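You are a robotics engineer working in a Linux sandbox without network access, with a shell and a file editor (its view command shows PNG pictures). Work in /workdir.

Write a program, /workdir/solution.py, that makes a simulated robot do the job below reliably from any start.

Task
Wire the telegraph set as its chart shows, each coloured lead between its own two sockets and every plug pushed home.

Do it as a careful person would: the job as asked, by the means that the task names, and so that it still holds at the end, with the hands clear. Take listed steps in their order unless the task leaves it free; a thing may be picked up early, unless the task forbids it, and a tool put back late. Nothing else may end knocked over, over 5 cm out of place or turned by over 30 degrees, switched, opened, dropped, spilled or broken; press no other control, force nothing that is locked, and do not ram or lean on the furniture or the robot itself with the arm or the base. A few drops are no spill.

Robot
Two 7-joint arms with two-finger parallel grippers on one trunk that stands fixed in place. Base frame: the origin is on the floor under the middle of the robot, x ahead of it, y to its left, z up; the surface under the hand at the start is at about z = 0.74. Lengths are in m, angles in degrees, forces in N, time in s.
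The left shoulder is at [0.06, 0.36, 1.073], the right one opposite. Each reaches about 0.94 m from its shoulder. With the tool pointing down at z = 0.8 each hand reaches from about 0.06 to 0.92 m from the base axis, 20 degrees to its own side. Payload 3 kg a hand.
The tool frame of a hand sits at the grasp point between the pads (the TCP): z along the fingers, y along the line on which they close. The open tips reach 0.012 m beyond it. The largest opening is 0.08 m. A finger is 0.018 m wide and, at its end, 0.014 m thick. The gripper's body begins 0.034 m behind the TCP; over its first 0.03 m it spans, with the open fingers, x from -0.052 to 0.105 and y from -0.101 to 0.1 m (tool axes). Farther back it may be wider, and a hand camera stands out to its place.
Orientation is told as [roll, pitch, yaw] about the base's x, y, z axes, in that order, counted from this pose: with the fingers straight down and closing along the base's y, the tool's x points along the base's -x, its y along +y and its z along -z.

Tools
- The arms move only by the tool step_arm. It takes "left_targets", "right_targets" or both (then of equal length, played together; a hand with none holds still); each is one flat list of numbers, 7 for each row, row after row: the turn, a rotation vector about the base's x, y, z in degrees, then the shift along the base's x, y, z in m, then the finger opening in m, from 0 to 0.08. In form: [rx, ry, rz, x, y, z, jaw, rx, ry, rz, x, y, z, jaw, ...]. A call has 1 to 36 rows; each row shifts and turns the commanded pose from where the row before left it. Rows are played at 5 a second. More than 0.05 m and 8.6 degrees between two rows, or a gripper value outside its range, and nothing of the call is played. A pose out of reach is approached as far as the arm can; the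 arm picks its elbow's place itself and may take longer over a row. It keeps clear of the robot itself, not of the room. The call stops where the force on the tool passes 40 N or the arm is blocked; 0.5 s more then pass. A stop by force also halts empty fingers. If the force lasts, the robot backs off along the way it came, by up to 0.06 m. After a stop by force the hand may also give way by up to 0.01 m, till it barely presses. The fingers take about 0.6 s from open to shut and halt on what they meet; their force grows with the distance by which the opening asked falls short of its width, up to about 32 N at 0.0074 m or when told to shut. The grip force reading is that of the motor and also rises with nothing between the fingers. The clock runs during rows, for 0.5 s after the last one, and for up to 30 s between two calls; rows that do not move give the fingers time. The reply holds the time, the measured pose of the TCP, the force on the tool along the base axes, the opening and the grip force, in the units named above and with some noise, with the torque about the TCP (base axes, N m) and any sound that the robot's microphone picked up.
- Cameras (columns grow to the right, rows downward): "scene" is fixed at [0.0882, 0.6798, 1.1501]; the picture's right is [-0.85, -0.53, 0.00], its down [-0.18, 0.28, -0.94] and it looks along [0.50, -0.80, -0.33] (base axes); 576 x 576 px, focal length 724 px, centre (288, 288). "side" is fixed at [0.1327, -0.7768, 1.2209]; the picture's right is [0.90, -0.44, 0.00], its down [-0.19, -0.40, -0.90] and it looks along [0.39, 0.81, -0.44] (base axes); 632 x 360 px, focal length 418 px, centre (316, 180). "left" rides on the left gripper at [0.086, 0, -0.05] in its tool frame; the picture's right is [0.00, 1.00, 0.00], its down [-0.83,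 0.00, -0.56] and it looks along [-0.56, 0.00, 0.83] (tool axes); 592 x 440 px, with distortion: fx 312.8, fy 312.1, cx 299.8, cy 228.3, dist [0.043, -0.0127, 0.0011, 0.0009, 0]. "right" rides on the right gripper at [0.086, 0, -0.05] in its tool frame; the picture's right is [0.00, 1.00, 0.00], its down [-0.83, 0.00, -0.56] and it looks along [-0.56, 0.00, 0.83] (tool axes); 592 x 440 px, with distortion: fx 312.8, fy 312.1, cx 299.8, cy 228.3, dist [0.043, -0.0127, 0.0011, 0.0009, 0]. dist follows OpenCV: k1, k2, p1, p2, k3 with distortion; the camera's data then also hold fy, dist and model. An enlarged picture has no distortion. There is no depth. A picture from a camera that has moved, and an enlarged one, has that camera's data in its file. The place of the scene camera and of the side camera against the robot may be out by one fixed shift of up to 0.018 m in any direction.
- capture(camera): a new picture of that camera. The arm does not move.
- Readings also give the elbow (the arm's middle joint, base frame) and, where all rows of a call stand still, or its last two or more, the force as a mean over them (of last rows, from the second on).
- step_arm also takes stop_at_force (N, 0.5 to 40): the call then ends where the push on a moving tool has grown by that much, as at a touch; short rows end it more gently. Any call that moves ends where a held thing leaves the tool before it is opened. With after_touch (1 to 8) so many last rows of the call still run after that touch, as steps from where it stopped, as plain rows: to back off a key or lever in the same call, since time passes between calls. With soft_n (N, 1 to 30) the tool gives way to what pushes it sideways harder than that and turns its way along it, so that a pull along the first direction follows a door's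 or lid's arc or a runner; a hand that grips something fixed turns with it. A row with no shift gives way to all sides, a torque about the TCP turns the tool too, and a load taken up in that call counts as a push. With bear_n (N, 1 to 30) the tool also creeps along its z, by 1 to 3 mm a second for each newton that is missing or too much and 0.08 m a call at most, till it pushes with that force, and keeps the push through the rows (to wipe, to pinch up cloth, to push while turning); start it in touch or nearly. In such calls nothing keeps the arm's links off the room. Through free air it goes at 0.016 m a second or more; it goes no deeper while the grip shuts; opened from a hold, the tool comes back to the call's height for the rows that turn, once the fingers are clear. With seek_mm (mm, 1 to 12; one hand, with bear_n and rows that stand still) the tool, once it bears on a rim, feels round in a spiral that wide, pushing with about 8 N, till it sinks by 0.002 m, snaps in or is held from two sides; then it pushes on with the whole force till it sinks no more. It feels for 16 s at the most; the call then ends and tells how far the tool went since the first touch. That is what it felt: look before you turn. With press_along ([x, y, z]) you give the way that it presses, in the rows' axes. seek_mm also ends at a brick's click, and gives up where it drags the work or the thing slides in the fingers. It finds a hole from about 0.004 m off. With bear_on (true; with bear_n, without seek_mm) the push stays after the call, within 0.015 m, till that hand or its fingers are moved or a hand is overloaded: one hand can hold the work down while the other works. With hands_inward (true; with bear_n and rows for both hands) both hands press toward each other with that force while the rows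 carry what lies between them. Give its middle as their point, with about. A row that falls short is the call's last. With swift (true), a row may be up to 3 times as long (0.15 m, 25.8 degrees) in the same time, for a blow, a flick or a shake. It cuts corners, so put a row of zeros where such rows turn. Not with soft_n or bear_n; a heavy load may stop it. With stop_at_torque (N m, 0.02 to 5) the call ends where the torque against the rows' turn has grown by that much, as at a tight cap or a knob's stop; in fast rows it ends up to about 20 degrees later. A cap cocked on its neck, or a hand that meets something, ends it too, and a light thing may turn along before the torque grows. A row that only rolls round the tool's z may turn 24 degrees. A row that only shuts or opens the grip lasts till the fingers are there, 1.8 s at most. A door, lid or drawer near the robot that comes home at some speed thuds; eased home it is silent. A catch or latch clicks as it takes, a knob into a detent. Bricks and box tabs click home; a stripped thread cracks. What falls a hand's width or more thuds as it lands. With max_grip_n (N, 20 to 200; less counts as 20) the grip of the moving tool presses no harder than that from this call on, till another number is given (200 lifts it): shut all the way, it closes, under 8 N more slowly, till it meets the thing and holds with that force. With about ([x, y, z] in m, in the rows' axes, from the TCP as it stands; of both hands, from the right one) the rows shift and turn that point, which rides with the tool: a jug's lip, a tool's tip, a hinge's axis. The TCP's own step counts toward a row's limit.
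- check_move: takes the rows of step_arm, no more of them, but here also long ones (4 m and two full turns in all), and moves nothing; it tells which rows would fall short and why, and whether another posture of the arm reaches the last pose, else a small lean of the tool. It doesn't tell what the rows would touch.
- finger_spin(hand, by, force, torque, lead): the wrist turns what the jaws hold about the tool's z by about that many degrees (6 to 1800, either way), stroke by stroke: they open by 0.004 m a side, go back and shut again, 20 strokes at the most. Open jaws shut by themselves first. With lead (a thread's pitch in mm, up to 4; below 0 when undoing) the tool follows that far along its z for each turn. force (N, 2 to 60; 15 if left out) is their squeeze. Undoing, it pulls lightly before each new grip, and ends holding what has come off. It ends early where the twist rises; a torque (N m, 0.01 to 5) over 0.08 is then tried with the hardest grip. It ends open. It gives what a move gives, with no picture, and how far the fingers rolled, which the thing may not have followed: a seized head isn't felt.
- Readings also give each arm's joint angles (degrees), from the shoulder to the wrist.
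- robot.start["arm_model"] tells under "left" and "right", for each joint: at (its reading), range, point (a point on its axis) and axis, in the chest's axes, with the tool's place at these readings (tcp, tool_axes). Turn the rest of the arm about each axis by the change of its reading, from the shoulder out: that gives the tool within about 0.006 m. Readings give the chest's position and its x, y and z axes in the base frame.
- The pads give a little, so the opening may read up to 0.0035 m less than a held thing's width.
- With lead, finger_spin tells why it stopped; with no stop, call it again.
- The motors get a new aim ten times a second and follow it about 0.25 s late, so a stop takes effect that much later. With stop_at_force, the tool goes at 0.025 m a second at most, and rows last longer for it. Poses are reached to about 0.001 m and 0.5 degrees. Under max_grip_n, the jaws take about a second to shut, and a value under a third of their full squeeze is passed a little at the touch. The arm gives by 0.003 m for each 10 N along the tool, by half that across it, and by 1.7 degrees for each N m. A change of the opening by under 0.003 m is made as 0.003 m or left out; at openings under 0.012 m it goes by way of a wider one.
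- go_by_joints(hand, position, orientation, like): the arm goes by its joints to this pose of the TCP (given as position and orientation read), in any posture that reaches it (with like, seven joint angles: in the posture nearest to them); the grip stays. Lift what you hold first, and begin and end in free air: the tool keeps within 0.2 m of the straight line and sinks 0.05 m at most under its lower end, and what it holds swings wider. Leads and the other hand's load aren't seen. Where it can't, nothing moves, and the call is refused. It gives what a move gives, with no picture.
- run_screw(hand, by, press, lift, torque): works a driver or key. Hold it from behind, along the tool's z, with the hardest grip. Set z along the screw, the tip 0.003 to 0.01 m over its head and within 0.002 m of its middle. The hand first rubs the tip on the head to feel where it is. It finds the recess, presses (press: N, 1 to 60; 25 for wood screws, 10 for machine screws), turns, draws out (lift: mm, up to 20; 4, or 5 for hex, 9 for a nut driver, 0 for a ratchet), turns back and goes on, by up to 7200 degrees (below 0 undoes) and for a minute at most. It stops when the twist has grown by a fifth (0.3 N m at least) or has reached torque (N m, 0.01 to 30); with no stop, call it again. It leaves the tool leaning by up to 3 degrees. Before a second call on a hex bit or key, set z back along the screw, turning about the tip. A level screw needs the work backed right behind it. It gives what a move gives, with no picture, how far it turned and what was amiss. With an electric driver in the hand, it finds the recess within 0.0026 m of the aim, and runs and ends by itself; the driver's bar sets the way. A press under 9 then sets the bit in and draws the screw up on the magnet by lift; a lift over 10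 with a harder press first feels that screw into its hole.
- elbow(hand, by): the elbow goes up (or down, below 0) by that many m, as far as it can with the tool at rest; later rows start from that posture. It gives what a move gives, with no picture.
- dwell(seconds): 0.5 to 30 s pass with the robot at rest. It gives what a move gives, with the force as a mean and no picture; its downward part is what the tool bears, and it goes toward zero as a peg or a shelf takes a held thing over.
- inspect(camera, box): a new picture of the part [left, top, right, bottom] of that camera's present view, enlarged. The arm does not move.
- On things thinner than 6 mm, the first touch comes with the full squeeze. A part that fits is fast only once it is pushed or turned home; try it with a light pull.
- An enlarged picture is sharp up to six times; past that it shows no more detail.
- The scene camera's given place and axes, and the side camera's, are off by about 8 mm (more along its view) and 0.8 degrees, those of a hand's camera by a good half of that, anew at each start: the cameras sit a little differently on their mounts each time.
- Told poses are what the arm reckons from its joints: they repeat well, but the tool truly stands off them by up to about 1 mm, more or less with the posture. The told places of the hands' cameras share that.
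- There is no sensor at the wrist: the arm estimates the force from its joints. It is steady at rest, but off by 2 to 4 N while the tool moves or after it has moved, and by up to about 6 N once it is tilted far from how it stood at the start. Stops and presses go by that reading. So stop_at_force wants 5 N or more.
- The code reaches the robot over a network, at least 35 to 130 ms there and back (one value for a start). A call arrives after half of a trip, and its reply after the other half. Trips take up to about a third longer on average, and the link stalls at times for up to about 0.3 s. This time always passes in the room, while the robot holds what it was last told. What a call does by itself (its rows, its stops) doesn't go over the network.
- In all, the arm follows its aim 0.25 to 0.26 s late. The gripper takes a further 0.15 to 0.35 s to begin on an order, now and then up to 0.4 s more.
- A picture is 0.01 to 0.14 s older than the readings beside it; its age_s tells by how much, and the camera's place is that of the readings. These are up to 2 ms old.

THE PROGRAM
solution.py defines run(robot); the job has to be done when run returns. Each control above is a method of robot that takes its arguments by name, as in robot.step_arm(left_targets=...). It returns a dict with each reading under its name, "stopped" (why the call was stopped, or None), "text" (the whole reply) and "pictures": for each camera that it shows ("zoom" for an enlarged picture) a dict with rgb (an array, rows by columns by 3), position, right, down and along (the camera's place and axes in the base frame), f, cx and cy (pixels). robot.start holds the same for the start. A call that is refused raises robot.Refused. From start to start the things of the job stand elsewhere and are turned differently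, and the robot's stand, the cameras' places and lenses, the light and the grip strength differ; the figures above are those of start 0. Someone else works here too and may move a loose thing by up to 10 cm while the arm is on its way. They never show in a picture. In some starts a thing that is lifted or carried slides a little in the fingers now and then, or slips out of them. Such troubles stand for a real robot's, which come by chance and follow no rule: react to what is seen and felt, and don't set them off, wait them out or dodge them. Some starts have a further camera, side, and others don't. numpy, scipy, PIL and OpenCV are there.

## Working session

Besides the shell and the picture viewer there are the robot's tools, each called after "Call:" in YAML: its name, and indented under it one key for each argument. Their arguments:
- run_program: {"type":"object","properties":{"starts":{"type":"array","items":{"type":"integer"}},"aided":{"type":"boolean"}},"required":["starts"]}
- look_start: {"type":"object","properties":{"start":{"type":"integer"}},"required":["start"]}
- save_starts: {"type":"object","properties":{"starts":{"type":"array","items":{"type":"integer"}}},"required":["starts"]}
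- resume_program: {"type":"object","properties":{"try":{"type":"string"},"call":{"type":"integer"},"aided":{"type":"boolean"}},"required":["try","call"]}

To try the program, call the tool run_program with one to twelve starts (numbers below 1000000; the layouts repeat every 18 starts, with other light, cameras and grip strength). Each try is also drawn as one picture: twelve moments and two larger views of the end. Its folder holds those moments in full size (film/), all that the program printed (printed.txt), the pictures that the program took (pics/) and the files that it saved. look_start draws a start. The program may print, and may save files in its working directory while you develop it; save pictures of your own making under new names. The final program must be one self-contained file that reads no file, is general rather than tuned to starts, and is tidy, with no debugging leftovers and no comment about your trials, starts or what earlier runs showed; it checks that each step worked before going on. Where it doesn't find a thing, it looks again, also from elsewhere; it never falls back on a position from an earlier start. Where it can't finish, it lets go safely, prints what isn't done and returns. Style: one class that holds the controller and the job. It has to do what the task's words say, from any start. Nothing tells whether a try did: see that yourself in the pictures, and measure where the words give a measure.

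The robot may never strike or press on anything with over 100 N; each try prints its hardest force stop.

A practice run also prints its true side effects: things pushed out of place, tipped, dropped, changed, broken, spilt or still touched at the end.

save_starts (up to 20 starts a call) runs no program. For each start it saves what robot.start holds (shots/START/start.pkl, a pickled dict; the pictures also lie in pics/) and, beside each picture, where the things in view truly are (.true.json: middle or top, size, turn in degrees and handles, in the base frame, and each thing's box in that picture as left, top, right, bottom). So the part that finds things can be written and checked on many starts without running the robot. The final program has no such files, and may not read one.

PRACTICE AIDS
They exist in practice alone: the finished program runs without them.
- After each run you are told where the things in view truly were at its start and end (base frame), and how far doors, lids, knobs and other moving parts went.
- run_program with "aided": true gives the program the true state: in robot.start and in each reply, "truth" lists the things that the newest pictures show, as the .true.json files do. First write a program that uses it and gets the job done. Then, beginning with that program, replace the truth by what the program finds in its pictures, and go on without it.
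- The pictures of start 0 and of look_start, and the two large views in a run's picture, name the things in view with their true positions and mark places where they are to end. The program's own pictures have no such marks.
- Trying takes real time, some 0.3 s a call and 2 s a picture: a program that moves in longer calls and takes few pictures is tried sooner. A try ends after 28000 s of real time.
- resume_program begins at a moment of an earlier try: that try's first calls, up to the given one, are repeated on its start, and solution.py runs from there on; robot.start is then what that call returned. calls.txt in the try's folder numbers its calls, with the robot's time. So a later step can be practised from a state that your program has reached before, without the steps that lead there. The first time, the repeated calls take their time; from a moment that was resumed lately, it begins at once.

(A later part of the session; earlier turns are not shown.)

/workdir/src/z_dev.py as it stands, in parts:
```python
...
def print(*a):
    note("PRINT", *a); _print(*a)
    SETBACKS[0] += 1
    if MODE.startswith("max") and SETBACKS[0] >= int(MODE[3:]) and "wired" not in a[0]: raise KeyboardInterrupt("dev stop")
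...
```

View /workdir/tmp/m.png

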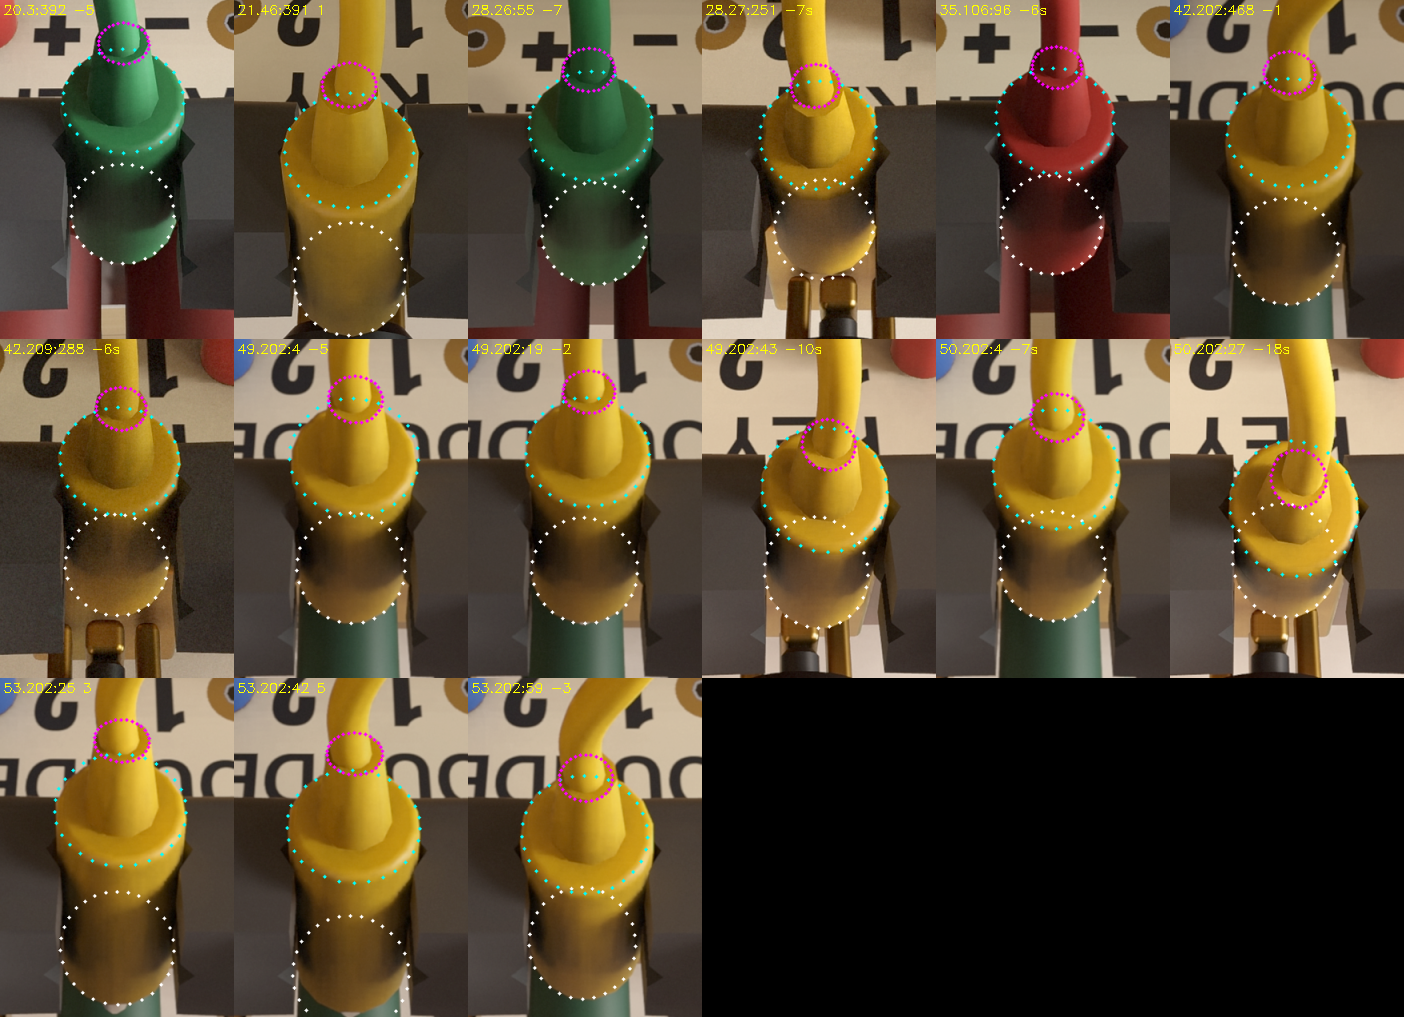

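```bash
cd /workdir && rm -f tmp/held.pkl && python3 tools/build.py full && tail -5 solution.py | cut -c1-150 && grep -c "def experiment" solution.py; df -h /workdir | tail -1
```

```text
    except BaseException:
        note(traceback.format_exc()); _print(traceback.format_exc()[-700:])
    finally:
        open("trace.txt", "w").write("\n".join(TRACE) + "\n"); pickle.dump(rec.log, open("log.pkl", "wb")); pickle.dump(SNAPS, open("snaps.pkl", "wb")
        _print("steps:", " ".join(l.split()[1] for l in TRACE if l.startswith("> ") and l.split()[1] in ("wire", "rake", "relay", "tip_set", "unplug",
0
/dev/vda        252G  7.4G   74G  10% /
```

Call:
run_program:
  starts: [300,301,302,303,304,305,306,307,308,309,310,311]

```text
start 300: the program ran to its end; ended at 632 s after 392 calls; force stops 0; side effects: none; picture: runs/055_start300/film.png
truly, at the start (base frame, m): red lead middle [0.537, -0.038, 0.743]; red plug middle [0.555, 0.199, 0.747], turned -4.0 degrees; red plug middle [0.518, -0.276, 0.747], turned 176.0 degrees; yellow lead middle [0.464, -0.139, 0.743]; yellow plug middle [0.515, 0.09, 0.747], turned -23.0 degrees; yellow plug middle [0.457, -0.376, 0.747], turned -179.0 degrees; blue lead middle [0.446, -0.003, 0.743]; blue plug middle [0.454, 0.235, 0.747], turned -1.0 degrees; blue plug middle [0.437, -0.241, 0.747], turned 178.0 degrees; green lead middle [0.361, -0.072, 0.743]; green plug middle [0.368, 0.166, 0.747], turned -2.0 degrees; green plug middle [0.352, -0.31, 0.747], turned 178.0 degrees; lens tube middle [0.605, 0.465, 0.8], turned -90.0 degrees; swivel mirror middle [0.494, 0.465, 0.784], turned -75.0 degrees; black eyepiece middle [0.55, 0.465, 0.77], turned -90.0 degrees; telegraph set middle [0.651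, -0.015, 0.813], turned -91.0 degrees
truly, at the end (base frame, m): red lead middle [0.453, 0.113, 0.759]; red plug middle [0.578, 0.08, 0.774], turned 92.0 degrees; red plug middle [0.579, 0.152, 0.774], turned 93.0 degrees; yellow lead middle [0.459, -0.081, 0.752]; yellow plug middle [0.576, -0.18, 0.774], turned -90.0 degrees; yellow plug middle [0.577, 0.022, 0.774], turned -91.0 degrees; blue lead middle [0.453, -0.182, 0.755]; blue plug middle [0.577, -0.108, 0.774], turned -91.0 degrees; blue plug middle [0.576, -0.238, 0.774], turned -90.0 degrees; green lead middle [0.469, 0.087, 0.754]; green plug middle [0.58, 0.21, 0.774], turned -90.0 degrees; green plug middle [0.578, -0.05, 0.774], turned -91.0 degrees; new wheel middle [0.53, -0.485, 0.772], turned -90.0 degrees; black eyepiece middle [0.55, 0.465, 0.77], turned -90.0 degrees; lens tube middle [0.605, 0.465, 0.8], turned -90.0 degrees; optics block middle [0.55, 0.465, 0.757], turned -90.0 degrees
all four leads are wired as the chart shows, and every plug is home
steps: relay wire wire wire relay rake relay wire

start 301: the program ran to its end; ended at 526 s after 346 calls; force stops 0; side effects: none; picture: runs/055_start301/film.png
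truly, at the start (base frame, m): red lead middle [0.447, -0.02, 0.743]; red plug middle [0.454, 0.218, 0.747], turned -2.0 degrees; red plug middle [0.421, -0.255, 0.747], turned 168.0 degrees; yellow lead middle [0.351, 0.027, 0.743]; yellow plug middle [0.344, 0.265, 0.747], turned 1.0 degrees; yellow plug middle [0.394, -0.204, 0.747], turned -160.0 degrees; blue lead middle [0.437, -0.12, 0.743]; blue plug middle [0.41, 0.116, 0.747], turned 8.0 degrees; blue plug middle [0.476, -0.352, 0.747], turned -172.0 degrees; green lead middle [0.325, -0.099, 0.743]; green plug middle [0.301, 0.137, 0.747], turned 6.0 degrees; green plug middle [0.348, -0.336, 0.747], turned -174.0 degrees; new wheel middle [0.48, -0.535, 0.772], turned -90.0 degrees; telegraph set middle [0.625, -0.11, 0.813], turned -87.0 degrees; wheel stand middle [0.52, -0.535, 0.756], turned -90.0 degrees; wiring chart middle [0.827, -0.045, 0.873], turned -90.0 degrees
truly, at the end (base frame, m): red lead middle [0.422, 0.02, 0.753]; red plug middle [0.544, 0.053, 0.774], turned -88.0 degrees; red plug middle [0.547, -0.02, 0.774], turned -87.0 degrees; yellow lead middle [0.438, -0.185, 0.753]; yellow plug middle [0.55, -0.077, 0.774], turned -88.0 degrees; yellow plug middle [0.559, -0.279, 0.774], turned -87.0 degrees; blue lead middle [0.438, -0.291, 0.753]; blue plug middle [0.561, -0.337, 0.774], turned -87.0 degrees; blue plug middle [0.555, -0.207, 0.774], turned -88.0 degrees; green lead middle [0.436, -0.021, 0.757]; green plug middle [0.541, 0.11, 0.774], turned -87.0 degrees; green plug middle [0.553, -0.149, 0.774], turned -88.0 degrees; swivel mirror middle [0.444, 0.415, 0.784], turned -75.0 degrees; black eyepiece middle [0.5, 0.415, 0.77], turned -90.0 degrees; lens tube middle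 [0.555, 0.415, 0.8], turned -90.0 degrees; optics block middle [0.5, 0.415, 0.757], turned -90.0 degrees
all four leads are wired as the chart shows, and every plug is home
steps: wire wire wire relay wire

start 302: the program ran to its end; ended at 695 s after 446 calls; force stops 0; side effects: none; picture: runs/055_start302/film.png
truly, at the start (base frame, m): red lead middle [0.516, 0.203, 0.743]; red plug middle [0.525, 0.436, 0.747], turned -14.0 degrees; red plug middle [0.499, -0.03, 0.747], turned 172.0 degrees; yellow lead middle [0.489, 0.146, 0.744]; yellow plug middle [0.547, 0.376, 0.747], turned -4.0 degrees; yellow plug middle [0.432, -0.083, 0.747], turned 169.0 degrees; blue lead middle [0.484, -0.024, 0.744]; blue plug middle [0.472, 0.214, 0.747], turned 0.0 degrees; blue plug middle [0.491, -0.262, 0.747], turned -179.0 degrees; green lead middle [0.362, 0.162, 0.743]; green plug middle [0.359, 0.4, 0.747], turned 0.0 degrees; green plug middle [0.362, -0.076, 0.747], turned -180.0 degrees; new wheel middle [0.53, -0.385, 0.772], turned -90.0 degrees; wheel stand middle [0.57, -0.385, 0.756], turned -90.0 degrees; telegraph set middle [0.647, 0.05, 0.813], turned -95.0 degrees; knurled nut middle [0.405, 0.52, 0.747], turned -90.0 degrees
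truly, at the end (base frame, m): red lead middle [0.464, 0.213, 0.756]; red plug middle [0.582, 0.15, 0.774], turned -95.0 degrees; red plug middle [0.588, 0.222, 0.774], turned -96.0 degrees; yellow lead middle [0.449, -0.001, 0.754]; yellow plug middle [0.559, -0.109, 0.774], turned -95.0 degrees; yellow plug middle [0.576, 0.092, 0.774], turned -95.0 degrees; blue lead middle [0.438, -0.094, 0.753]; blue plug middle [0.554, -0.167, 0.774], turned -95.0 degrees; blue plug middle [0.564, -0.037, 0.774], turned -95.0 degrees; green lead middle [0.473, 0.165, 0.754]; green plug middle [0.593, 0.279, 0.774], turned -95.0 degrees; green plug middle [0.57, 0.02, 0.774], turned -95.0 degrees; thumb nut middle [0.555, -0.514, 0.82], turned -90.0 degrees; new wheel middle [0.53, -0.385, 0.772], turned -90.0 degrees; knurled nut middle [0.405, 0.52, 0.747], turned -90.0 degrees; swivel mirror middle [0.494, 0.565, 0.784], turned -75.0 degrees
setback: it found no way there; nothing moved
all four leads are wired as the chart shows, and every plug is home
steps: wire relay wire relay wire relay wire

start 303: the program ran to its end; ended at 697 s after 427 calls; force stops 1, the hardest at 40 N; side effects: none; picture: runs/055_start303/film.png
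truly, at the start (base frame, m): red lead middle [0.513, 0.058, 0.743]; red plug middle [0.563, 0.29, 0.747], turned -13.0 degrees; red plug middle [0.454, -0.171, 0.747], turned 167.0 degrees; yellow lead middle [0.439, -0.062, 0.743]; yellow plug middle [0.508, 0.166, 0.747], turned -16.0 degrees; yellow plug middle [0.373, -0.291, 0.747], turned 164.0 degrees; blue lead middle [0.503, -0.146, 0.743]; blue plug middle [0.558, 0.082, 0.747], turned -1.0 degrees; blue plug middle [0.441, -0.375, 0.747], turned 170.0 degrees; green lead middle [0.386, 0.079, 0.743]; green plug middle [0.437, 0.311, 0.747], turned -13.0 degrees; green plug middle [0.333, -0.153, 0.747], turned 167.0 degrees; telegraph set middle [0.637, -0.028, 0.813], turned -86.0 degrees; lens tube middle [0.555, 0.465, 0.8], turned -90.0 degrees; new wheel middle [0.48, -0.485, 0.772], turned -90.0 degrees; wheel stand middle [0.52, -0.485, 0.756], turned -90.0 degrees
truly, at the end (base frame, m): red lead middle [0.43, 0.101, 0.754]; red plug middle [0.556, 0.06, 0.774], turned -85.0 degrees; red plug middle [0.551, 0.132, 0.774], turned -86.0 degrees; yellow lead middle [0.458, -0.132, 0.761]; yellow plug middle [0.575, -0.199, 0.774], turned -86.0 degrees; yellow plug middle [0.56, 0.003, 0.774], turned -86.0 degrees; blue lead middle [0.453, -0.198, 0.756]; blue plug middle [0.58, -0.257, 0.774], turned -86.0 degrees; blue plug middle [0.569, -0.127, 0.774], turned -86.0 degrees; green lead middle [0.447, 0.061, 0.755]; green plug middle [0.547, 0.19, 0.774], turned -86.0 degrees; green plug middle [0.566, -0.069, 0.774], turned -86.0 degrees; swivel mirror middle [0.444, 0.465, 0.784], turned -75.0 degrees; black eyepiece middle [0.5, 0.465, 0.77], turned -90.0 degrees; new wheel middle [0.48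, -0.485, 0.772], turned -90.0 degrees; lens tube middle [0.555, 0.465, 0.8], turned -90.0 degrees
setback: the red lead is caught
all four leads are wired as the chart shows, and every plug is home
steps: relay wire wire relay wire relay relay wire

start 304: the program ran to its end; ended at 607 s after 380 calls; force stops 0; side effects: none; picture: runs/055_start304/film.png
truly, at the start (base frame, m): red lead middle [0.606, 0.075, 0.743]; red plug middle [0.586, 0.312, 0.747], turned 5.0 degrees; red plug middle [0.624, -0.163, 0.747], turned -175.0 degrees; yellow lead middle [0.506, -0.098, 0.743]; yellow plug middle [0.477, 0.138, 0.747], turned 12.0 degrees; yellow plug middle [0.527, -0.335, 0.747], turned -175.0 degrees; blue lead middle [0.538, -0.008, 0.743]; blue plug middle [0.546, 0.229, 0.747], turned -4.0 degrees; blue plug middle [0.565, -0.241, 0.747], turned -161.0 degrees; green lead middle [0.486, 0.17, 0.743]; green plug middle [0.5, 0.407, 0.747], turned -4.0 degrees; green plug middle [0.471, -0.068, 0.747], turned 176.0 degrees; new wheel middle [0.63, -0.435, 0.772], turned -90.0 degrees; telegraph set middle [0.744, 0.055, 0.813], turned -91.0 degrees; wheel stand middle [0.67, -0.435, 0.756], turned -90.0 degrees; knurled nut middle [0.505, 0.47, 0.747], turned -90.0 degrees
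truly, at the end (base frame, m): red lead middle [0.549, 0.186, 0.754]; red plug middle [0.672, 0.151, 0.774], turned -90.0 degrees; red plug middle [0.674, 0.223, 0.774], turned -92.0 degrees; yellow lead middle [0.553, -0.015, 0.753]; yellow plug middle [0.671, 0.093, 0.774], turned -91.0 degrees; yellow plug middle [0.667, -0.109, 0.774], turned -91.0 degrees; blue lead middle [0.545, -0.109, 0.754]; blue plug middle [0.665, -0.167, 0.774], turned -91.0 degrees; blue plug middle [0.668, -0.037, 0.774], turned -91.0 degrees; green lead middle [0.562, 0.158, 0.757]; green plug middle [0.675, 0.281, 0.774], turned -91.0 degrees; green plug middle [0.67, 0.021, 0.774], turned -91.0 degrees; knurled nut middle [0.505, 0.47, 0.747], turned -90.0 degrees; swivel mirror middle [0.594, 0.515, 0.784], turned -75.0 degrees; brass column middle [0.5, 0.555, 0.757], turned -90.0 degrees; new wheel middle [0.63, -0.435, 0.772], turned -90.0 degrees
all four leads are wired as the chart shows, and every plug is home
steps: relay wire wire wire relay wire

start 305: the program ran to its end; ended at 782 s after 437 calls; force stops 0; side effects: none; picture: runs/055_start305/film.png
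truly, at the start (base frame, m): red lead middle [0.533, 0.057, 0.743]; red plug middle [0.542, 0.294, 0.747], turned -2.0 degrees; red plug middle [0.526, -0.179, 0.747], turned 169.0 degrees; yellow lead middle [0.48, -0.222, 0.743]; yellow plug middle [0.455, 0.003, 0.747], turned -15.0 degrees; yellow plug middle [0.506, -0.453, 0.747], turned 168.0 degrees; blue lead middle [0.508, -0.149, 0.745]; blue plug middle [0.559, 0.08, 0.747], turned -2.0 degrees; blue plug middle [0.442, -0.377, 0.747], turned 168.0 degrees; green lead middle [0.42, -0.039, 0.743]; green plug middle [0.452, 0.196, 0.747], turned -8.0 degrees; green plug middle [0.385, -0.275, 0.747], turned 172.0 degrees; telegraph set middle [0.668, -0.069, 0.813], turned -93.0 degrees; new wheel middle [0.53, -0.535, 0.772], turned -90.0 degrees; wheel stand middle [0.57, -0.535, 0.756], turned -90.0 degrees; lens tube middle [0.605, 0.415, 0.8], turned -90.0 degrees
truly, at the end (base frame, m): red lead middle [0.481, 0.091, 0.752]; red plug middle [0.599, 0.028, 0.774], turned -93.0 degrees; red plug middle [0.602, 0.1, 0.774], turned -93.0 degrees; yellow lead middle [0.474, -0.127, 0.754]; yellow plug middle [0.595, -0.029, 0.774], turned -93.0 degrees; yellow plug middle [0.585, -0.231, 0.774], turned -93.0 degrees; blue lead middle [0.465, -0.212, 0.753]; blue plug middle [0.582, -0.289, 0.774], turned -93.0 degrees; blue plug middle [0.589, -0.159, 0.774], turned -93.0 degrees; green lead middle [0.492, 0.04, 0.756]; green plug middle [0.605, 0.158, 0.774], turned 84.0 degrees; green plug middle [0.592, -0.102, 0.774], turned 88.0 degrees; swivel mirror middle [0.494, 0.415, 0.784], turned -75.0 degrees; brass column middle [0.4, 0.455, 0.757], turned -90.0 degrees; knurled nut middle [0.405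, 0.37, 0.747], turned -90.0 degrees; black eyepiece middle [0.55, 0.415, 0.77], turned -90.0 degrees
all four leads are wired as the chart shows, and every plug is home
steps: relay wire wire relay wire relay relay wire

start 306: the program ran to its end; ended at 799 s after 465 calls; force stops 0; side effects: none; picture: runs/055_start306/film.png
truly, at the start (base frame, m): red lead middle [0.432, -0.025, 0.743]; red plug middle [0.473, 0.209, 0.747], turned -9.0 degrees; red plug middle [0.392, -0.259, 0.747], turned 170.0 degrees; yellow lead middle [0.352, -0.131, 0.743]; yellow plug middle [0.338, 0.106, 0.747], turned 4.0 degrees; yellow plug middle [0.37, -0.369, 0.747], turned -176.0 degrees; blue lead middle [0.469, -0.145, 0.743]; blue plug middle [0.434, 0.085, 0.75], turned 22.0 degrees; blue plug middle [0.465, -0.382, 0.747], turned -179.0 degrees; green lead middle [0.419, 0.045, 0.743]; green plug middle [0.458, 0.278, 0.747], turned -3.0 degrees; green plug middle [0.334, -0.174, 0.747], turned 147.0 degrees; new wheel middle [0.48, -0.535, 0.772], turned -90.0 degrees; wheel stand middle [0.52, -0.535, 0.756], turned -90.0 degrees; lens tube middle [0.555, 0.415, 0.8], turned -90.0 degrees; telegraph set middle [0.616, -0.11, 0.813], turned -83.0 degrees
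truly, at the end (base frame, m): red lead middle [0.404, 0.015, 0.754]; red plug middle [0.531, -0.026, 0.774], turned -83.0 degrees; red plug middle [0.522, 0.046, 0.774], turned -83.0 degrees; yellow lead middle [0.437, -0.213, 0.756]; yellow plug middle [0.563, -0.284, 0.774], turned -85.0 degrees; yellow plug middle [0.538, -0.084, 0.774], turned -83.0 degrees; blue lead middle [0.441, -0.302, 0.755]; blue plug middle [0.57, -0.342, 0.774], turned -80.0 degrees; blue plug middle [0.553, -0.213, 0.774], turned -88.0 degrees; green lead middle [0.422, -0.037, 0.753]; green plug middle [0.516, 0.103, 0.774], turned -83.0 degrees; green plug middle [0.547, -0.155, 0.774], turned -83.0 degrees; swivel mirror middle [0.444, 0.415, 0.784], turned -75.0 degrees; black eyepiece middle [0.5, 0.415, 0.77], turned -90.0 degrees; lens tube middle [0.555, 0.415, 0.8], turned -90.0 degrees; optics block middle [0.5, 0.415, 0.757], turned -90.0 degrees
setback: KEY 2 is not to be seen
all four leads are wired as the chart shows, and every plug is home
steps: relay wire wire relay wire relay wire put_plug_down wire

start 307: the program ran to its end; ended at 610 s after 382 calls; force stops 0; side effects: none; picture: runs/055_start307/film.png
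truly, at the start (base frame, m): red lead middle [0.509, 0.091, 0.743]; red plug middle [0.515, 0.329, 0.747], turned 0.0 degrees; red plug middle [0.499, -0.147, 0.747], turned 178.0 degrees; yellow lead middle [0.556, 0.099, 0.743]; yellow plug middle [0.565, 0.337, 0.747], turned -2.0 degrees; yellow plug middle [0.55, -0.139, 0.747], turned 178.0 degrees; blue lead middle [0.451, -0.082, 0.744]; blue plug middle [0.43, 0.152, 0.75], turned 13.0 degrees; blue plug middle [0.428, -0.318, 0.747], turned 168.0 degrees; green lead middle [0.409, 0.017, 0.743]; green plug middle [0.456, 0.25, 0.747], turned -12.0 degrees; green plug middle [0.359, -0.216, 0.747], turned 168.0 degrees; telegraph set middle [0.695, -0.035, 0.813], turned -93.0 degrees; new wheel middle [0.53, -0.485, 0.772], turned -90.0 degrees; swivel mirror middle [0.494, 0.465, 0.784], turned -75.0 degrees; lens tube middle [0.605, 0.465, 0.8], turned -90.0 degrees
truly, at the end (base frame, m): red lead middle [0.506, 0.119, 0.755]; red plug middle [0.627, 0.063, 0.774], turned -93.0 degrees; red plug middle [0.631, 0.135, 0.774], turned -94.0 degrees; yellow lead middle [0.5, -0.086, 0.752]; yellow plug middle [0.612, -0.197, 0.774], turned -93.0 degrees; yellow plug middle [0.623, 0.005, 0.774], turned -94.0 degrees; blue lead middle [0.488, -0.191, 0.755]; blue plug middle [0.616, -0.125, 0.774], turned -94.0 degrees; blue plug middle [0.608, -0.255, 0.774], turned -93.0 degrees; green lead middle [0.518, 0.078, 0.755]; green plug middle [0.634, 0.193, 0.774], turned -93.0 degrees; green plug middle [0.619, -0.067, 0.774], turned -93.0 degrees; swivel mirror middle [0.494, 0.465, 0.784], turned -75.0 degrees; knurled nut middle [0.405, 0.42, 0.747], turned -90.0 degrees; new wheel middle [0.53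, -0.485, 0.772], turned -90.0 degrees; brass column middle [0.4, 0.505, 0.757], turned -90.0 degrees
all four leads are wired as the chart shows, and every plug is home
steps: relay wire wire wire relay wire

start 308: the program ran to its end; ended at 648 s after 377 calls; force stops 0; side effects: none; picture: runs/055_start308/film.png
truly, at the start (base frame, m): red lead middle [0.6, 0.045, 0.743]; red plug middle [0.612, 0.282, 0.747], turned -3.0 degrees; red plug middle [0.588, -0.193, 0.747], turned 177.0 degrees; yellow lead middle [0.575, -0.167, 0.743]; yellow plug middle [0.66, 0.052, 0.747], turned -32.0 degrees; yellow plug middle [0.536, -0.401, 0.747], turned 173.0 degrees; blue lead middle [0.521, -0.095, 0.743]; blue plug middle [0.514, 0.143, 0.747], turned 1.0 degrees; blue plug middle [0.526, -0.332, 0.747], turned -179.0 degrees; green lead middle [0.469, 0.02, 0.743]; green plug middle [0.495, 0.256, 0.747], turned -7.0 degrees; green plug middle [0.441, -0.216, 0.747], turned 173.0 degrees; lens tube middle [0.655, 0.415, 0.8], turned -90.0 degrees; telegraph set middle [0.735, -0.022, 0.813], turned -97.0 degrees; black eyepiece middle [0.6, 0.415, 0.77], turned -90.0 degrees; swivel mirror middle [0.544, 0.415, 0.784], turned -75.0 degrees
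truly, at the end (base frame, m): red lead middle [0.558, 0.14, 0.752]; red plug middle [0.674, 0.08, 0.774], turned -97.0 degrees; red plug middle [0.683, 0.152, 0.774], turned -97.0 degrees; yellow lead middle [0.536, -0.062, 0.753]; yellow plug middle [0.641, -0.178, 0.774], turned -97.0 degrees; yellow plug middle [0.667, 0.023, 0.774], turned -97.0 degrees; blue lead middle [0.519, -0.161, 0.755]; blue plug middle [0.65, -0.106, 0.774], turned -97.0 degrees; blue plug middle [0.634, -0.235, 0.774], turned -97.0 degrees; green lead middle [0.566, 0.101, 0.757]; green plug middle [0.691, 0.209, 0.774], turned -97.0 degrees; green plug middle [0.658, -0.049, 0.774], turned -97.0 degrees; swivel mirror middle [0.544, 0.415, 0.784], turned -75.0 degrees; brass column middle [0.45, 0.455, 0.757], turned -90.0 degrees; knurled nut middle [0.455, 0.37, 0.747], turned -90.0 degrees; black eyepiece middle [0.6, 0.415, 0.77], turned -90.0 degrees
all four leads are wired as the chart shows, and every plug is home
steps: relay wire wire relay wire wire

start 309: the program ran to its end; ended at 849 s after 499 calls; force stops 0; side effects: none; picture: runs/055_start309/film.png
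truly, at the start (base frame, m): red lead middle [0.503, 0.03, 0.743]; red plug middle [0.504, 0.268, 0.747], turned 0.0 degrees; red plug middle [0.502, -0.208, 0.747], turned 180.0 degrees; yellow lead middle [0.392, -0.12, 0.743]; yellow plug middle [0.409, 0.117, 0.747], turned -4.0 degrees; yellow plug middle [0.382, -0.358, 0.747], turned 177.0 degrees; blue lead middle [0.443, -0.024, 0.743]; blue plug middle [0.425, 0.213, 0.747], turned 2.0 degrees; blue plug middle [0.459, -0.262, 0.747], turned -175.0 degrees; green lead middle [0.423, 0.066, 0.744]; green plug middle [0.462, 0.3, 0.747], turned -8.0 degrees; green plug middle [0.351, -0.156, 0.747], turned 147.0 degrees; lens tube middle [0.605, 0.465, 0.8], turned -90.0 degrees; swivel mirror middle [0.494, 0.465, 0.784], turned -75.0 degrees; new wheel middle [0.53, -0.485, 0.772], turned -90.0 degrees; black eyepiece middle [0.55, 0.465, 0.77], turned -90.0 degrees
truly, at the end (base frame, m): red lead middle [0.456, 0.156, 0.754]; red plug middle [0.577, 0.104, 0.774], turned -95.0 degrees; red plug middle [0.583, 0.176, 0.774], turned -96.0 degrees; yellow lead middle [0.443, -0.045, 0.757]; yellow plug middle [0.55, -0.154, 0.774], turned -99.0 degrees; yellow plug middle [0.571, 0.047, 0.775], turned -106.0 degrees; blue lead middle [0.43, -0.14, 0.753]; blue plug middle [0.545, -0.212, 0.774], turned -96.0 degrees; blue plug middle [0.558, -0.082, 0.774], turned -96.0 degrees; green lead middle [0.468, 0.119, 0.758]; green plug middle [0.563, -0.025, 0.774], turned -96.0 degrees; green plug middle [0.589, 0.234, 0.774], turned 39.0 degrees; swivel mirror middle [0.494, 0.465, 0.784], turned -75.0 degrees; knurled nut middle [0.405, 0.42, 0.747], turned -90.0 degrees; new wheel middle [0.53,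 -0.485, 0.772], turned -90.0 degrees; brass column middle [0.4, 0.505, 0.757], turned -90.0 degrees
all four leads are wired as the chart shows, and every plug is home
steps: relay wire relay wire relay wire wire relay wire

start 310: the program ran to its end; ended at 639 s after 373 calls; force stops 0; side effects: none; picture: runs/055_start310/film.png
truly, at the start (base frame, m): red lead middle [0.585, 0.032, 0.743]; red plug middle [0.571, 0.269, 0.747], turned 5.0 degrees; red plug middle [0.625, -0.202, 0.747], turned -162.0 degrees; yellow lead middle [0.597, -0.209, 0.743]; yellow plug middle [0.636, 0.025, 0.747], turned -11.0 degrees; yellow plug middle [0.569, -0.446, 0.747], turned 174.0 degrees; blue lead middle [0.548, -0.119, 0.744]; blue plug middle [0.505, 0.114, 0.747], turned 8.0 degrees; blue plug middle [0.631, -0.337, 0.747], turned -140.0 degrees; green lead middle [0.422, -0.042, 0.743]; green plug middle [0.424, 0.196, 0.747], turned -1.0 degrees; green plug middle [0.417, -0.28, 0.747], turned 179.0 degrees; new wheel middle [0.58, -0.535, 0.772], turned -90.0 degrees; lens tube middle [0.655, 0.415, 0.8], turned -90.0 degrees; swivel mirror middle [0.544, 0.415, 0.784], turned -75.0 degrees; black eyepiece middle [0.6, 0.415, 0.77], turned -90.0 degrees
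truly, at the end (base frame, m): red lead middle [0.564, 0.056, 0.752]; red plug middle [0.688, 0.018, 0.774], turned -88.0 degrees; red plug middle [0.686, 0.09, 0.774], turned -89.0 degrees; yellow lead middle [0.573, -0.147, 0.755]; yellow plug middle [0.694, -0.242, 0.774], turned -89.0 degrees; yellow plug middle [0.69, -0.04, 0.774], turned -88.0 degrees; blue lead middle [0.57, -0.238, 0.755]; blue plug middle [0.693, -0.17, 0.774], turned -89.0 degrees; blue plug middle [0.696, -0.3, 0.774], turned -88.0 degrees; green lead middle [0.578, 0.021, 0.755]; green plug middle [0.685, 0.148, 0.774], turned -89.0 degrees; green plug middle [0.691, -0.112, 0.774], turned -89.0 degrees; swivel mirror middle [0.544, 0.415, 0.784], turned -75.0 degrees; brass column middle [0.45, 0.455, 0.757], turned -90.0 degrees; knurled nut middle [0.455, 0.37, 0.747], turned -90.0 degrees; black eyepiece middle [0.6, 0.415, 0.77], turned -90.0 degrees
all four leads are wired as the chart shows, and every plug is home
steps: relay wire wire wire relay wire

start 311: the program ran to its end; ended at 770 s after 465 calls; force stops 0; side effects: none; picture: runs/055_start311/film.png
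truly, at the start (base frame, m): red lead middle [0.569, -0.012, 0.743]; red plug middle [0.568, 0.226, 0.747], turned 0.0 degrees; red plug middle [0.569, -0.25, 0.747], turned -180.0 degrees; yellow lead middle [0.475, -0.094, 0.743]; yellow plug middle [0.483, 0.142, 0.747], turned -8.0 degrees; yellow plug middle [0.469, -0.331, 0.747], turned 178.0 degrees; blue lead middle [0.469, -0.015, 0.744]; blue plug middle [0.515, 0.217, 0.747], turned -10.0 degrees; blue plug middle [0.441, -0.25, 0.747], turned 175.0 degrees; green lead middle [0.527, 0.128, 0.743]; green plug middle [0.552, 0.365, 0.747], turned -6.0 degrees; green plug middle [0.5, -0.108, 0.747], turned 174.0 degrees; knurled nut middle [0.455, 0.47, 0.747], turned -90.0 degrees; swivel mirror middle [0.544, 0.515, 0.784], turned -75.0 degrees; new wheel middle [0.58, -0.435, 0.772], turned -90.0 degrees; black eyepiece middle [0.6, 0.515, 0.77], turned -90.0 degrees
truly, at the end (base frame, m): red lead middle [0.549, 0.128, 0.752]; red plug middle [0.662, 0.119, 0.774], turned -94.0 degrees; red plug middle [0.668, 0.191, 0.774], turned -94.0 degrees; yellow lead middle [0.531, -0.034, 0.757]; yellow plug middle [0.643, -0.14, 0.774], turned -94.0 degrees; yellow plug middle [0.658, 0.062, 0.774], turned -94.0 degrees; blue lead middle [0.526, -0.126, 0.76]; blue plug middle [0.638, -0.198, 0.774], turned 83.0 degrees; blue plug middle [0.648, -0.068, 0.774], turned 86.0 degrees; green lead middle [0.553, 0.135, 0.756]; green plug middle [0.672, 0.249, 0.774], turned -94.0 degrees; green plug middle [0.653, -0.01, 0.774], turned -94.0 degrees; knurled nut middle [0.455, 0.47, 0.747], turned -90.0 degrees; swivel mirror middle [0.544, 0.515, 0.784], turned -75.0 degrees; new wheel middle [0.58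, -0.435, 0.772], turned -90.0 degrees; thumb nut middle [0.605, -0.564, 0.82], turned -90.0 degrees
setback: the left hand does not reach NEEDLE 2
all four leads are wired as the chart shows, and every plug is home
steps: relay wire wire relay wire put_plug_down wire relay wire
```

```bash
cd /workdir && ls runs/055_start303 && cat tools/tr.sh tools/sh.sh
```

```text
calls.txt
film
film.png
log.pkl
pics
printed.txt
snaps.pkl
solution.py
trace.txt
#!/bin/bash
# compact trace: tr.sh RUN [from [to]]
cd /workdir; python3 - "$@" <<'PY'
import sys,re
run=sys.argv[1]; last=0; out=[]; lo=int(sys.argv[2]) if len(sys.argv)>2 else 0; hi=int(sys.argv[3]) if len(sys.argv)>3 else 1e9
for l in open(f'runs/{run}/trace.txt'):
    l=l.rstrip()
    m=re.match(r'      #(\d+)',l)
    if m: last=int(m.group(1))
    if not lo<=last<=hi: continue
    if m:
        if 'seek_mm' in l: out.append(f'   #{last} SEEK '+re.sub(r'.*went since','went',l)[:80])
        elif 'stopped' in l and "force': 6" not in l: out.append(f'   #{last} STOP '+re.sub(r' +',' ',re.sub(r'stopped in.*: the|; the commanded.*|stop_at_force|force on the tool changed.*','',l[12:]))[:200])
        continue
    if l.startswith(('      check','edge','> check_set','< touch_down','> calibrate','< rake','mount','< search','< read','! ','< fit_set','== step','< aim_at','< push_home True','< push_home (True','> lift_by','> pick_plug','> lay_out')): continue
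    l=re.sub(r'np.int64','',l); l=re.sub(r' +',' ',l); l=l.replace('[ ','[').replace(' ]',']').replace('cov ','')
    if l.startswith('< survey'): l=re.sub(r' m0\.9\d| L4[789]\d| \d\.\ds$','',l)
    if l.startswith('> ') and '<' in l: l=l[:l.index('[')]
    if l.startswith('> rake'): l=l[:30]
    if l.startswith('< fit_held'):
        if float(l.split(',')[-1].split(')')[0])>1.0: continue
    out.append(f'#{last} '+l[:400])
print('\n'.join(out))
PY
#!/bin/bash
# sh.sh RUN from to : terse raw trace
cd /workdir; awk -v a=$2 -v b=$3 '/^      #/{n=substr($1,2)+0} n>=a&&n<=b' runs/$1/trace.txt | grep -v "inspect\|capture" | sed -E -e 's/\{.stop_at_force.: /{/; s/the force on the tool changed.*//; s/ t[0-9.]+ / /; s/^ +//; s/\{.bear_n.: ([0-9]+).*\}/BEAR\1/' | cut -c1-${4:-150}
```

```bash
cd /workdir && cat > tools/ends.py <<'EOF'
# reads lines "start: colour x y z; ..." from stdin and measures the row of plugs
import sys,re,numpy as np
Y=np.array([(1.5-k//2)*0.13+(0.5-k%2)*0.058 for k in range(8)])
for line in sys.stdin:
    if not line.strip(): continue
    name,rest=line.split(':',1)
    P=[(c,*map(float,v)) for c,*v in (p.split() for p in rest.split(';') if p.strip())]
    P.sort(key=lambda p:-p[2]); xy=np.array([p[1:3] for p in P])
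    a,b=np.polyfit(xy[:,1],xy[:,0],1); res=(xy[:,0]-a*xy[:,1]-b)*1000
    s=(xy-xy.mean(0))@np.array([a,1])/np.hypot(a,1)
    print(name,''.join(p[0] for p in P),'depth mm',res.round(1),'along max',np.abs(s-Y).max().round(4))
EOF
python3 tools/ends.py <<'EOF'
300: r 0.578 0.08; r 0.579 0.152; y 0.576 -0.18; y 0.577 0.022; b 0.577 -0.108; b 0.576 -0.238; g 0.58 0.21; g 0.578 -0.05
301: r 0.544 0.053; r 0.547 -0.02; y 0.55 -0.077; y 0.559 -0.279; b 0.561 -0.337; b 0.555 -0.207; g 0.541 0.11; g 0.553 -0.149
302: r 0.582 0.15; r 0.588 0.222; y 0.559 -0.109; y 0.576 0.092; b 0.554 -0.167; b 0.564 -0.037; g 0.593 0.279; g 0.57 0.02
303: r 0.556 0.06; r 0.551 0.132; y 0.575 -0.199; y 0.56 0.003; b 0.58 -0.257; b 0.569 -0.127; g 0.547 0.19; g 0.566 -0.069
304: r 0.672 0.151; r 0.674 0.223; y 0.671 0.093; y 0.667 -0.109; b 0.665 -0.167; b 0.668 -0.037; g 0.675 0.281; g 0.67 0.021
305: r 0.599 0.028; r 0.602 0.1; y 0.595 -0.029; y 0.585 -0.231; b 0.582 -0.289; b 0.589 -0.159; g 0.605 0.158; g 0.592 -0.102
306: r 0.531 -0.026; r 0.522 0.046; y 0.563 -0.284; y 0.538 -0.084; b 0.57 -0.342; b 0.553 -0.213; g 0.516 0.103; g 0.547 -0.155
307: r 0.627 0.063; r 0.631 0.135; y 0.612 -0.197; y 0.623 0.005; b 0.616 -0.125; b 0.608 -0.255; g 0.634 0.193; g 0.619 -0.067
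308: r 0.674 0.08; r 0.683 0.152; y 0.641 -0.178; y 0.667 0.023; b 0.65 -0.106; b 0.634 -0.235; g 0.691 0.209; g 0.658 -0.049
309: r 0.577 0.104; r 0.583 0.176; y 0.55 -0.154; y 0.571 0.047; b 0.545 -0.212; b 0.558 -0.082; g 0.563 -0.025; g 0.589 0.234
310: r 0.688 0.018; r 0.686 0.09; y 0.694 -0.242; y 0.69 -0.04; b 0.693 -0.17; b 0.696 -0.3; g 0.685 0.148; g 0.691 -0.112
311: r 0.662 0.119; r 0.668 0.191; y 0.643 -0.14; y 0.658 0.062; b 0.638 -0.198; b 0.648 -0.068; g 0.672 0.249; g 0.653 -0.01
EOF
for r in runs/055_*; do echo $r snaps $(grep -c snap $r/trace.txt) pop $(grep -c "heard: pop" $r/trace.txt) thud $(grep -c thud $r/trace.txt) left $(grep -c "left the tool" $r/trace.txt); done
```

```text
300 grrygbyb depth mm [ 0.5  0.  -0.4 -0.9  0.7  0.2 -0.3  0.2] along max 0.0
301 grrygbyb depth mm [-0.3  0.2 -0.1  0.4  0.2 -0.4  0.4 -0.2] along max 0.0007
302 grrygbyb depth mm [ 0.1  0.1  0.5 -0.4 -0.  -1.   0.3  0.5] along max 0.0004
303 grrygbyb depth mm [ 0.3  0.1 -0.2 -0.3  0.4 -0.8 -0.1  0.6] along max 0.0005
304 grrygbyb depth mm [-0.1  0.1 -0.3 -0.   0.5 -0.2  0.4 -0.4] along max 0.0001
305 grrygbyb depth mm [-0.1 -0.1  0.6 -0.5  0.3  0.2 -0.1 -0.1] along max 0.0005
306 grrygbyb depth mm [ 0.6 -0.3 -0.1 -0.2  0.2 -0.9  0.4  0.3] along max 0.0006
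307 grrygbyb depth mm [-0.2  0.2  0.3 -0.3 -0.2  0.2  0.3 -0.3] along max 0.0004
308 grrygbyb depth mm [ 0.3 -0.4 -0.2  0.1  0.4 -0.3 -0.1  0.2] along max 0.0004
309 grrygbyb depth mm [-0.2 -0.4  0.7  0.4 -0.4  0.3 -0.6  0.2] along max 0.0006
310 grrygbyb depth mm [ 0.1 -0.3 -0.1  0.5 -0.3  0.3 -0.4  0.1] along max 0.0001
311 grrygbyb depth mm [-0.2  0.2 -0.3 -0.   0.4 -0.2  0.3 -0.3] along max 0.0005
runs/055_start300 snaps 8 pop 0 thud 0 left 0
runs/055_start301 snaps 8 pop 0 thud 0 left 0
runs/055_start302 snaps 8 pop 0 thud 0 left 0
runs/055_start303 snaps 8 pop 0 thud 0 left 0
runs/055_start304 snaps 8 pop 0 thud 0 left 0
runs/055_start305 snaps 8 pop 0 thud 0 left 0
runs/055_start306 snaps 8 pop 0 thud 0 left 0
runs/055_start307 snaps 8 pop 0 thud 0 left 0
runs/055_start308 snaps 8 pop 0 thud 0 left 0
runs/055_start309 snaps 8 pop 0 thud 0 left 0
runs/055_start310 snaps 8 pop 0 thud 0 left 0
runs/055_start311 snaps 8 pop 0 thud 0 left 0
```

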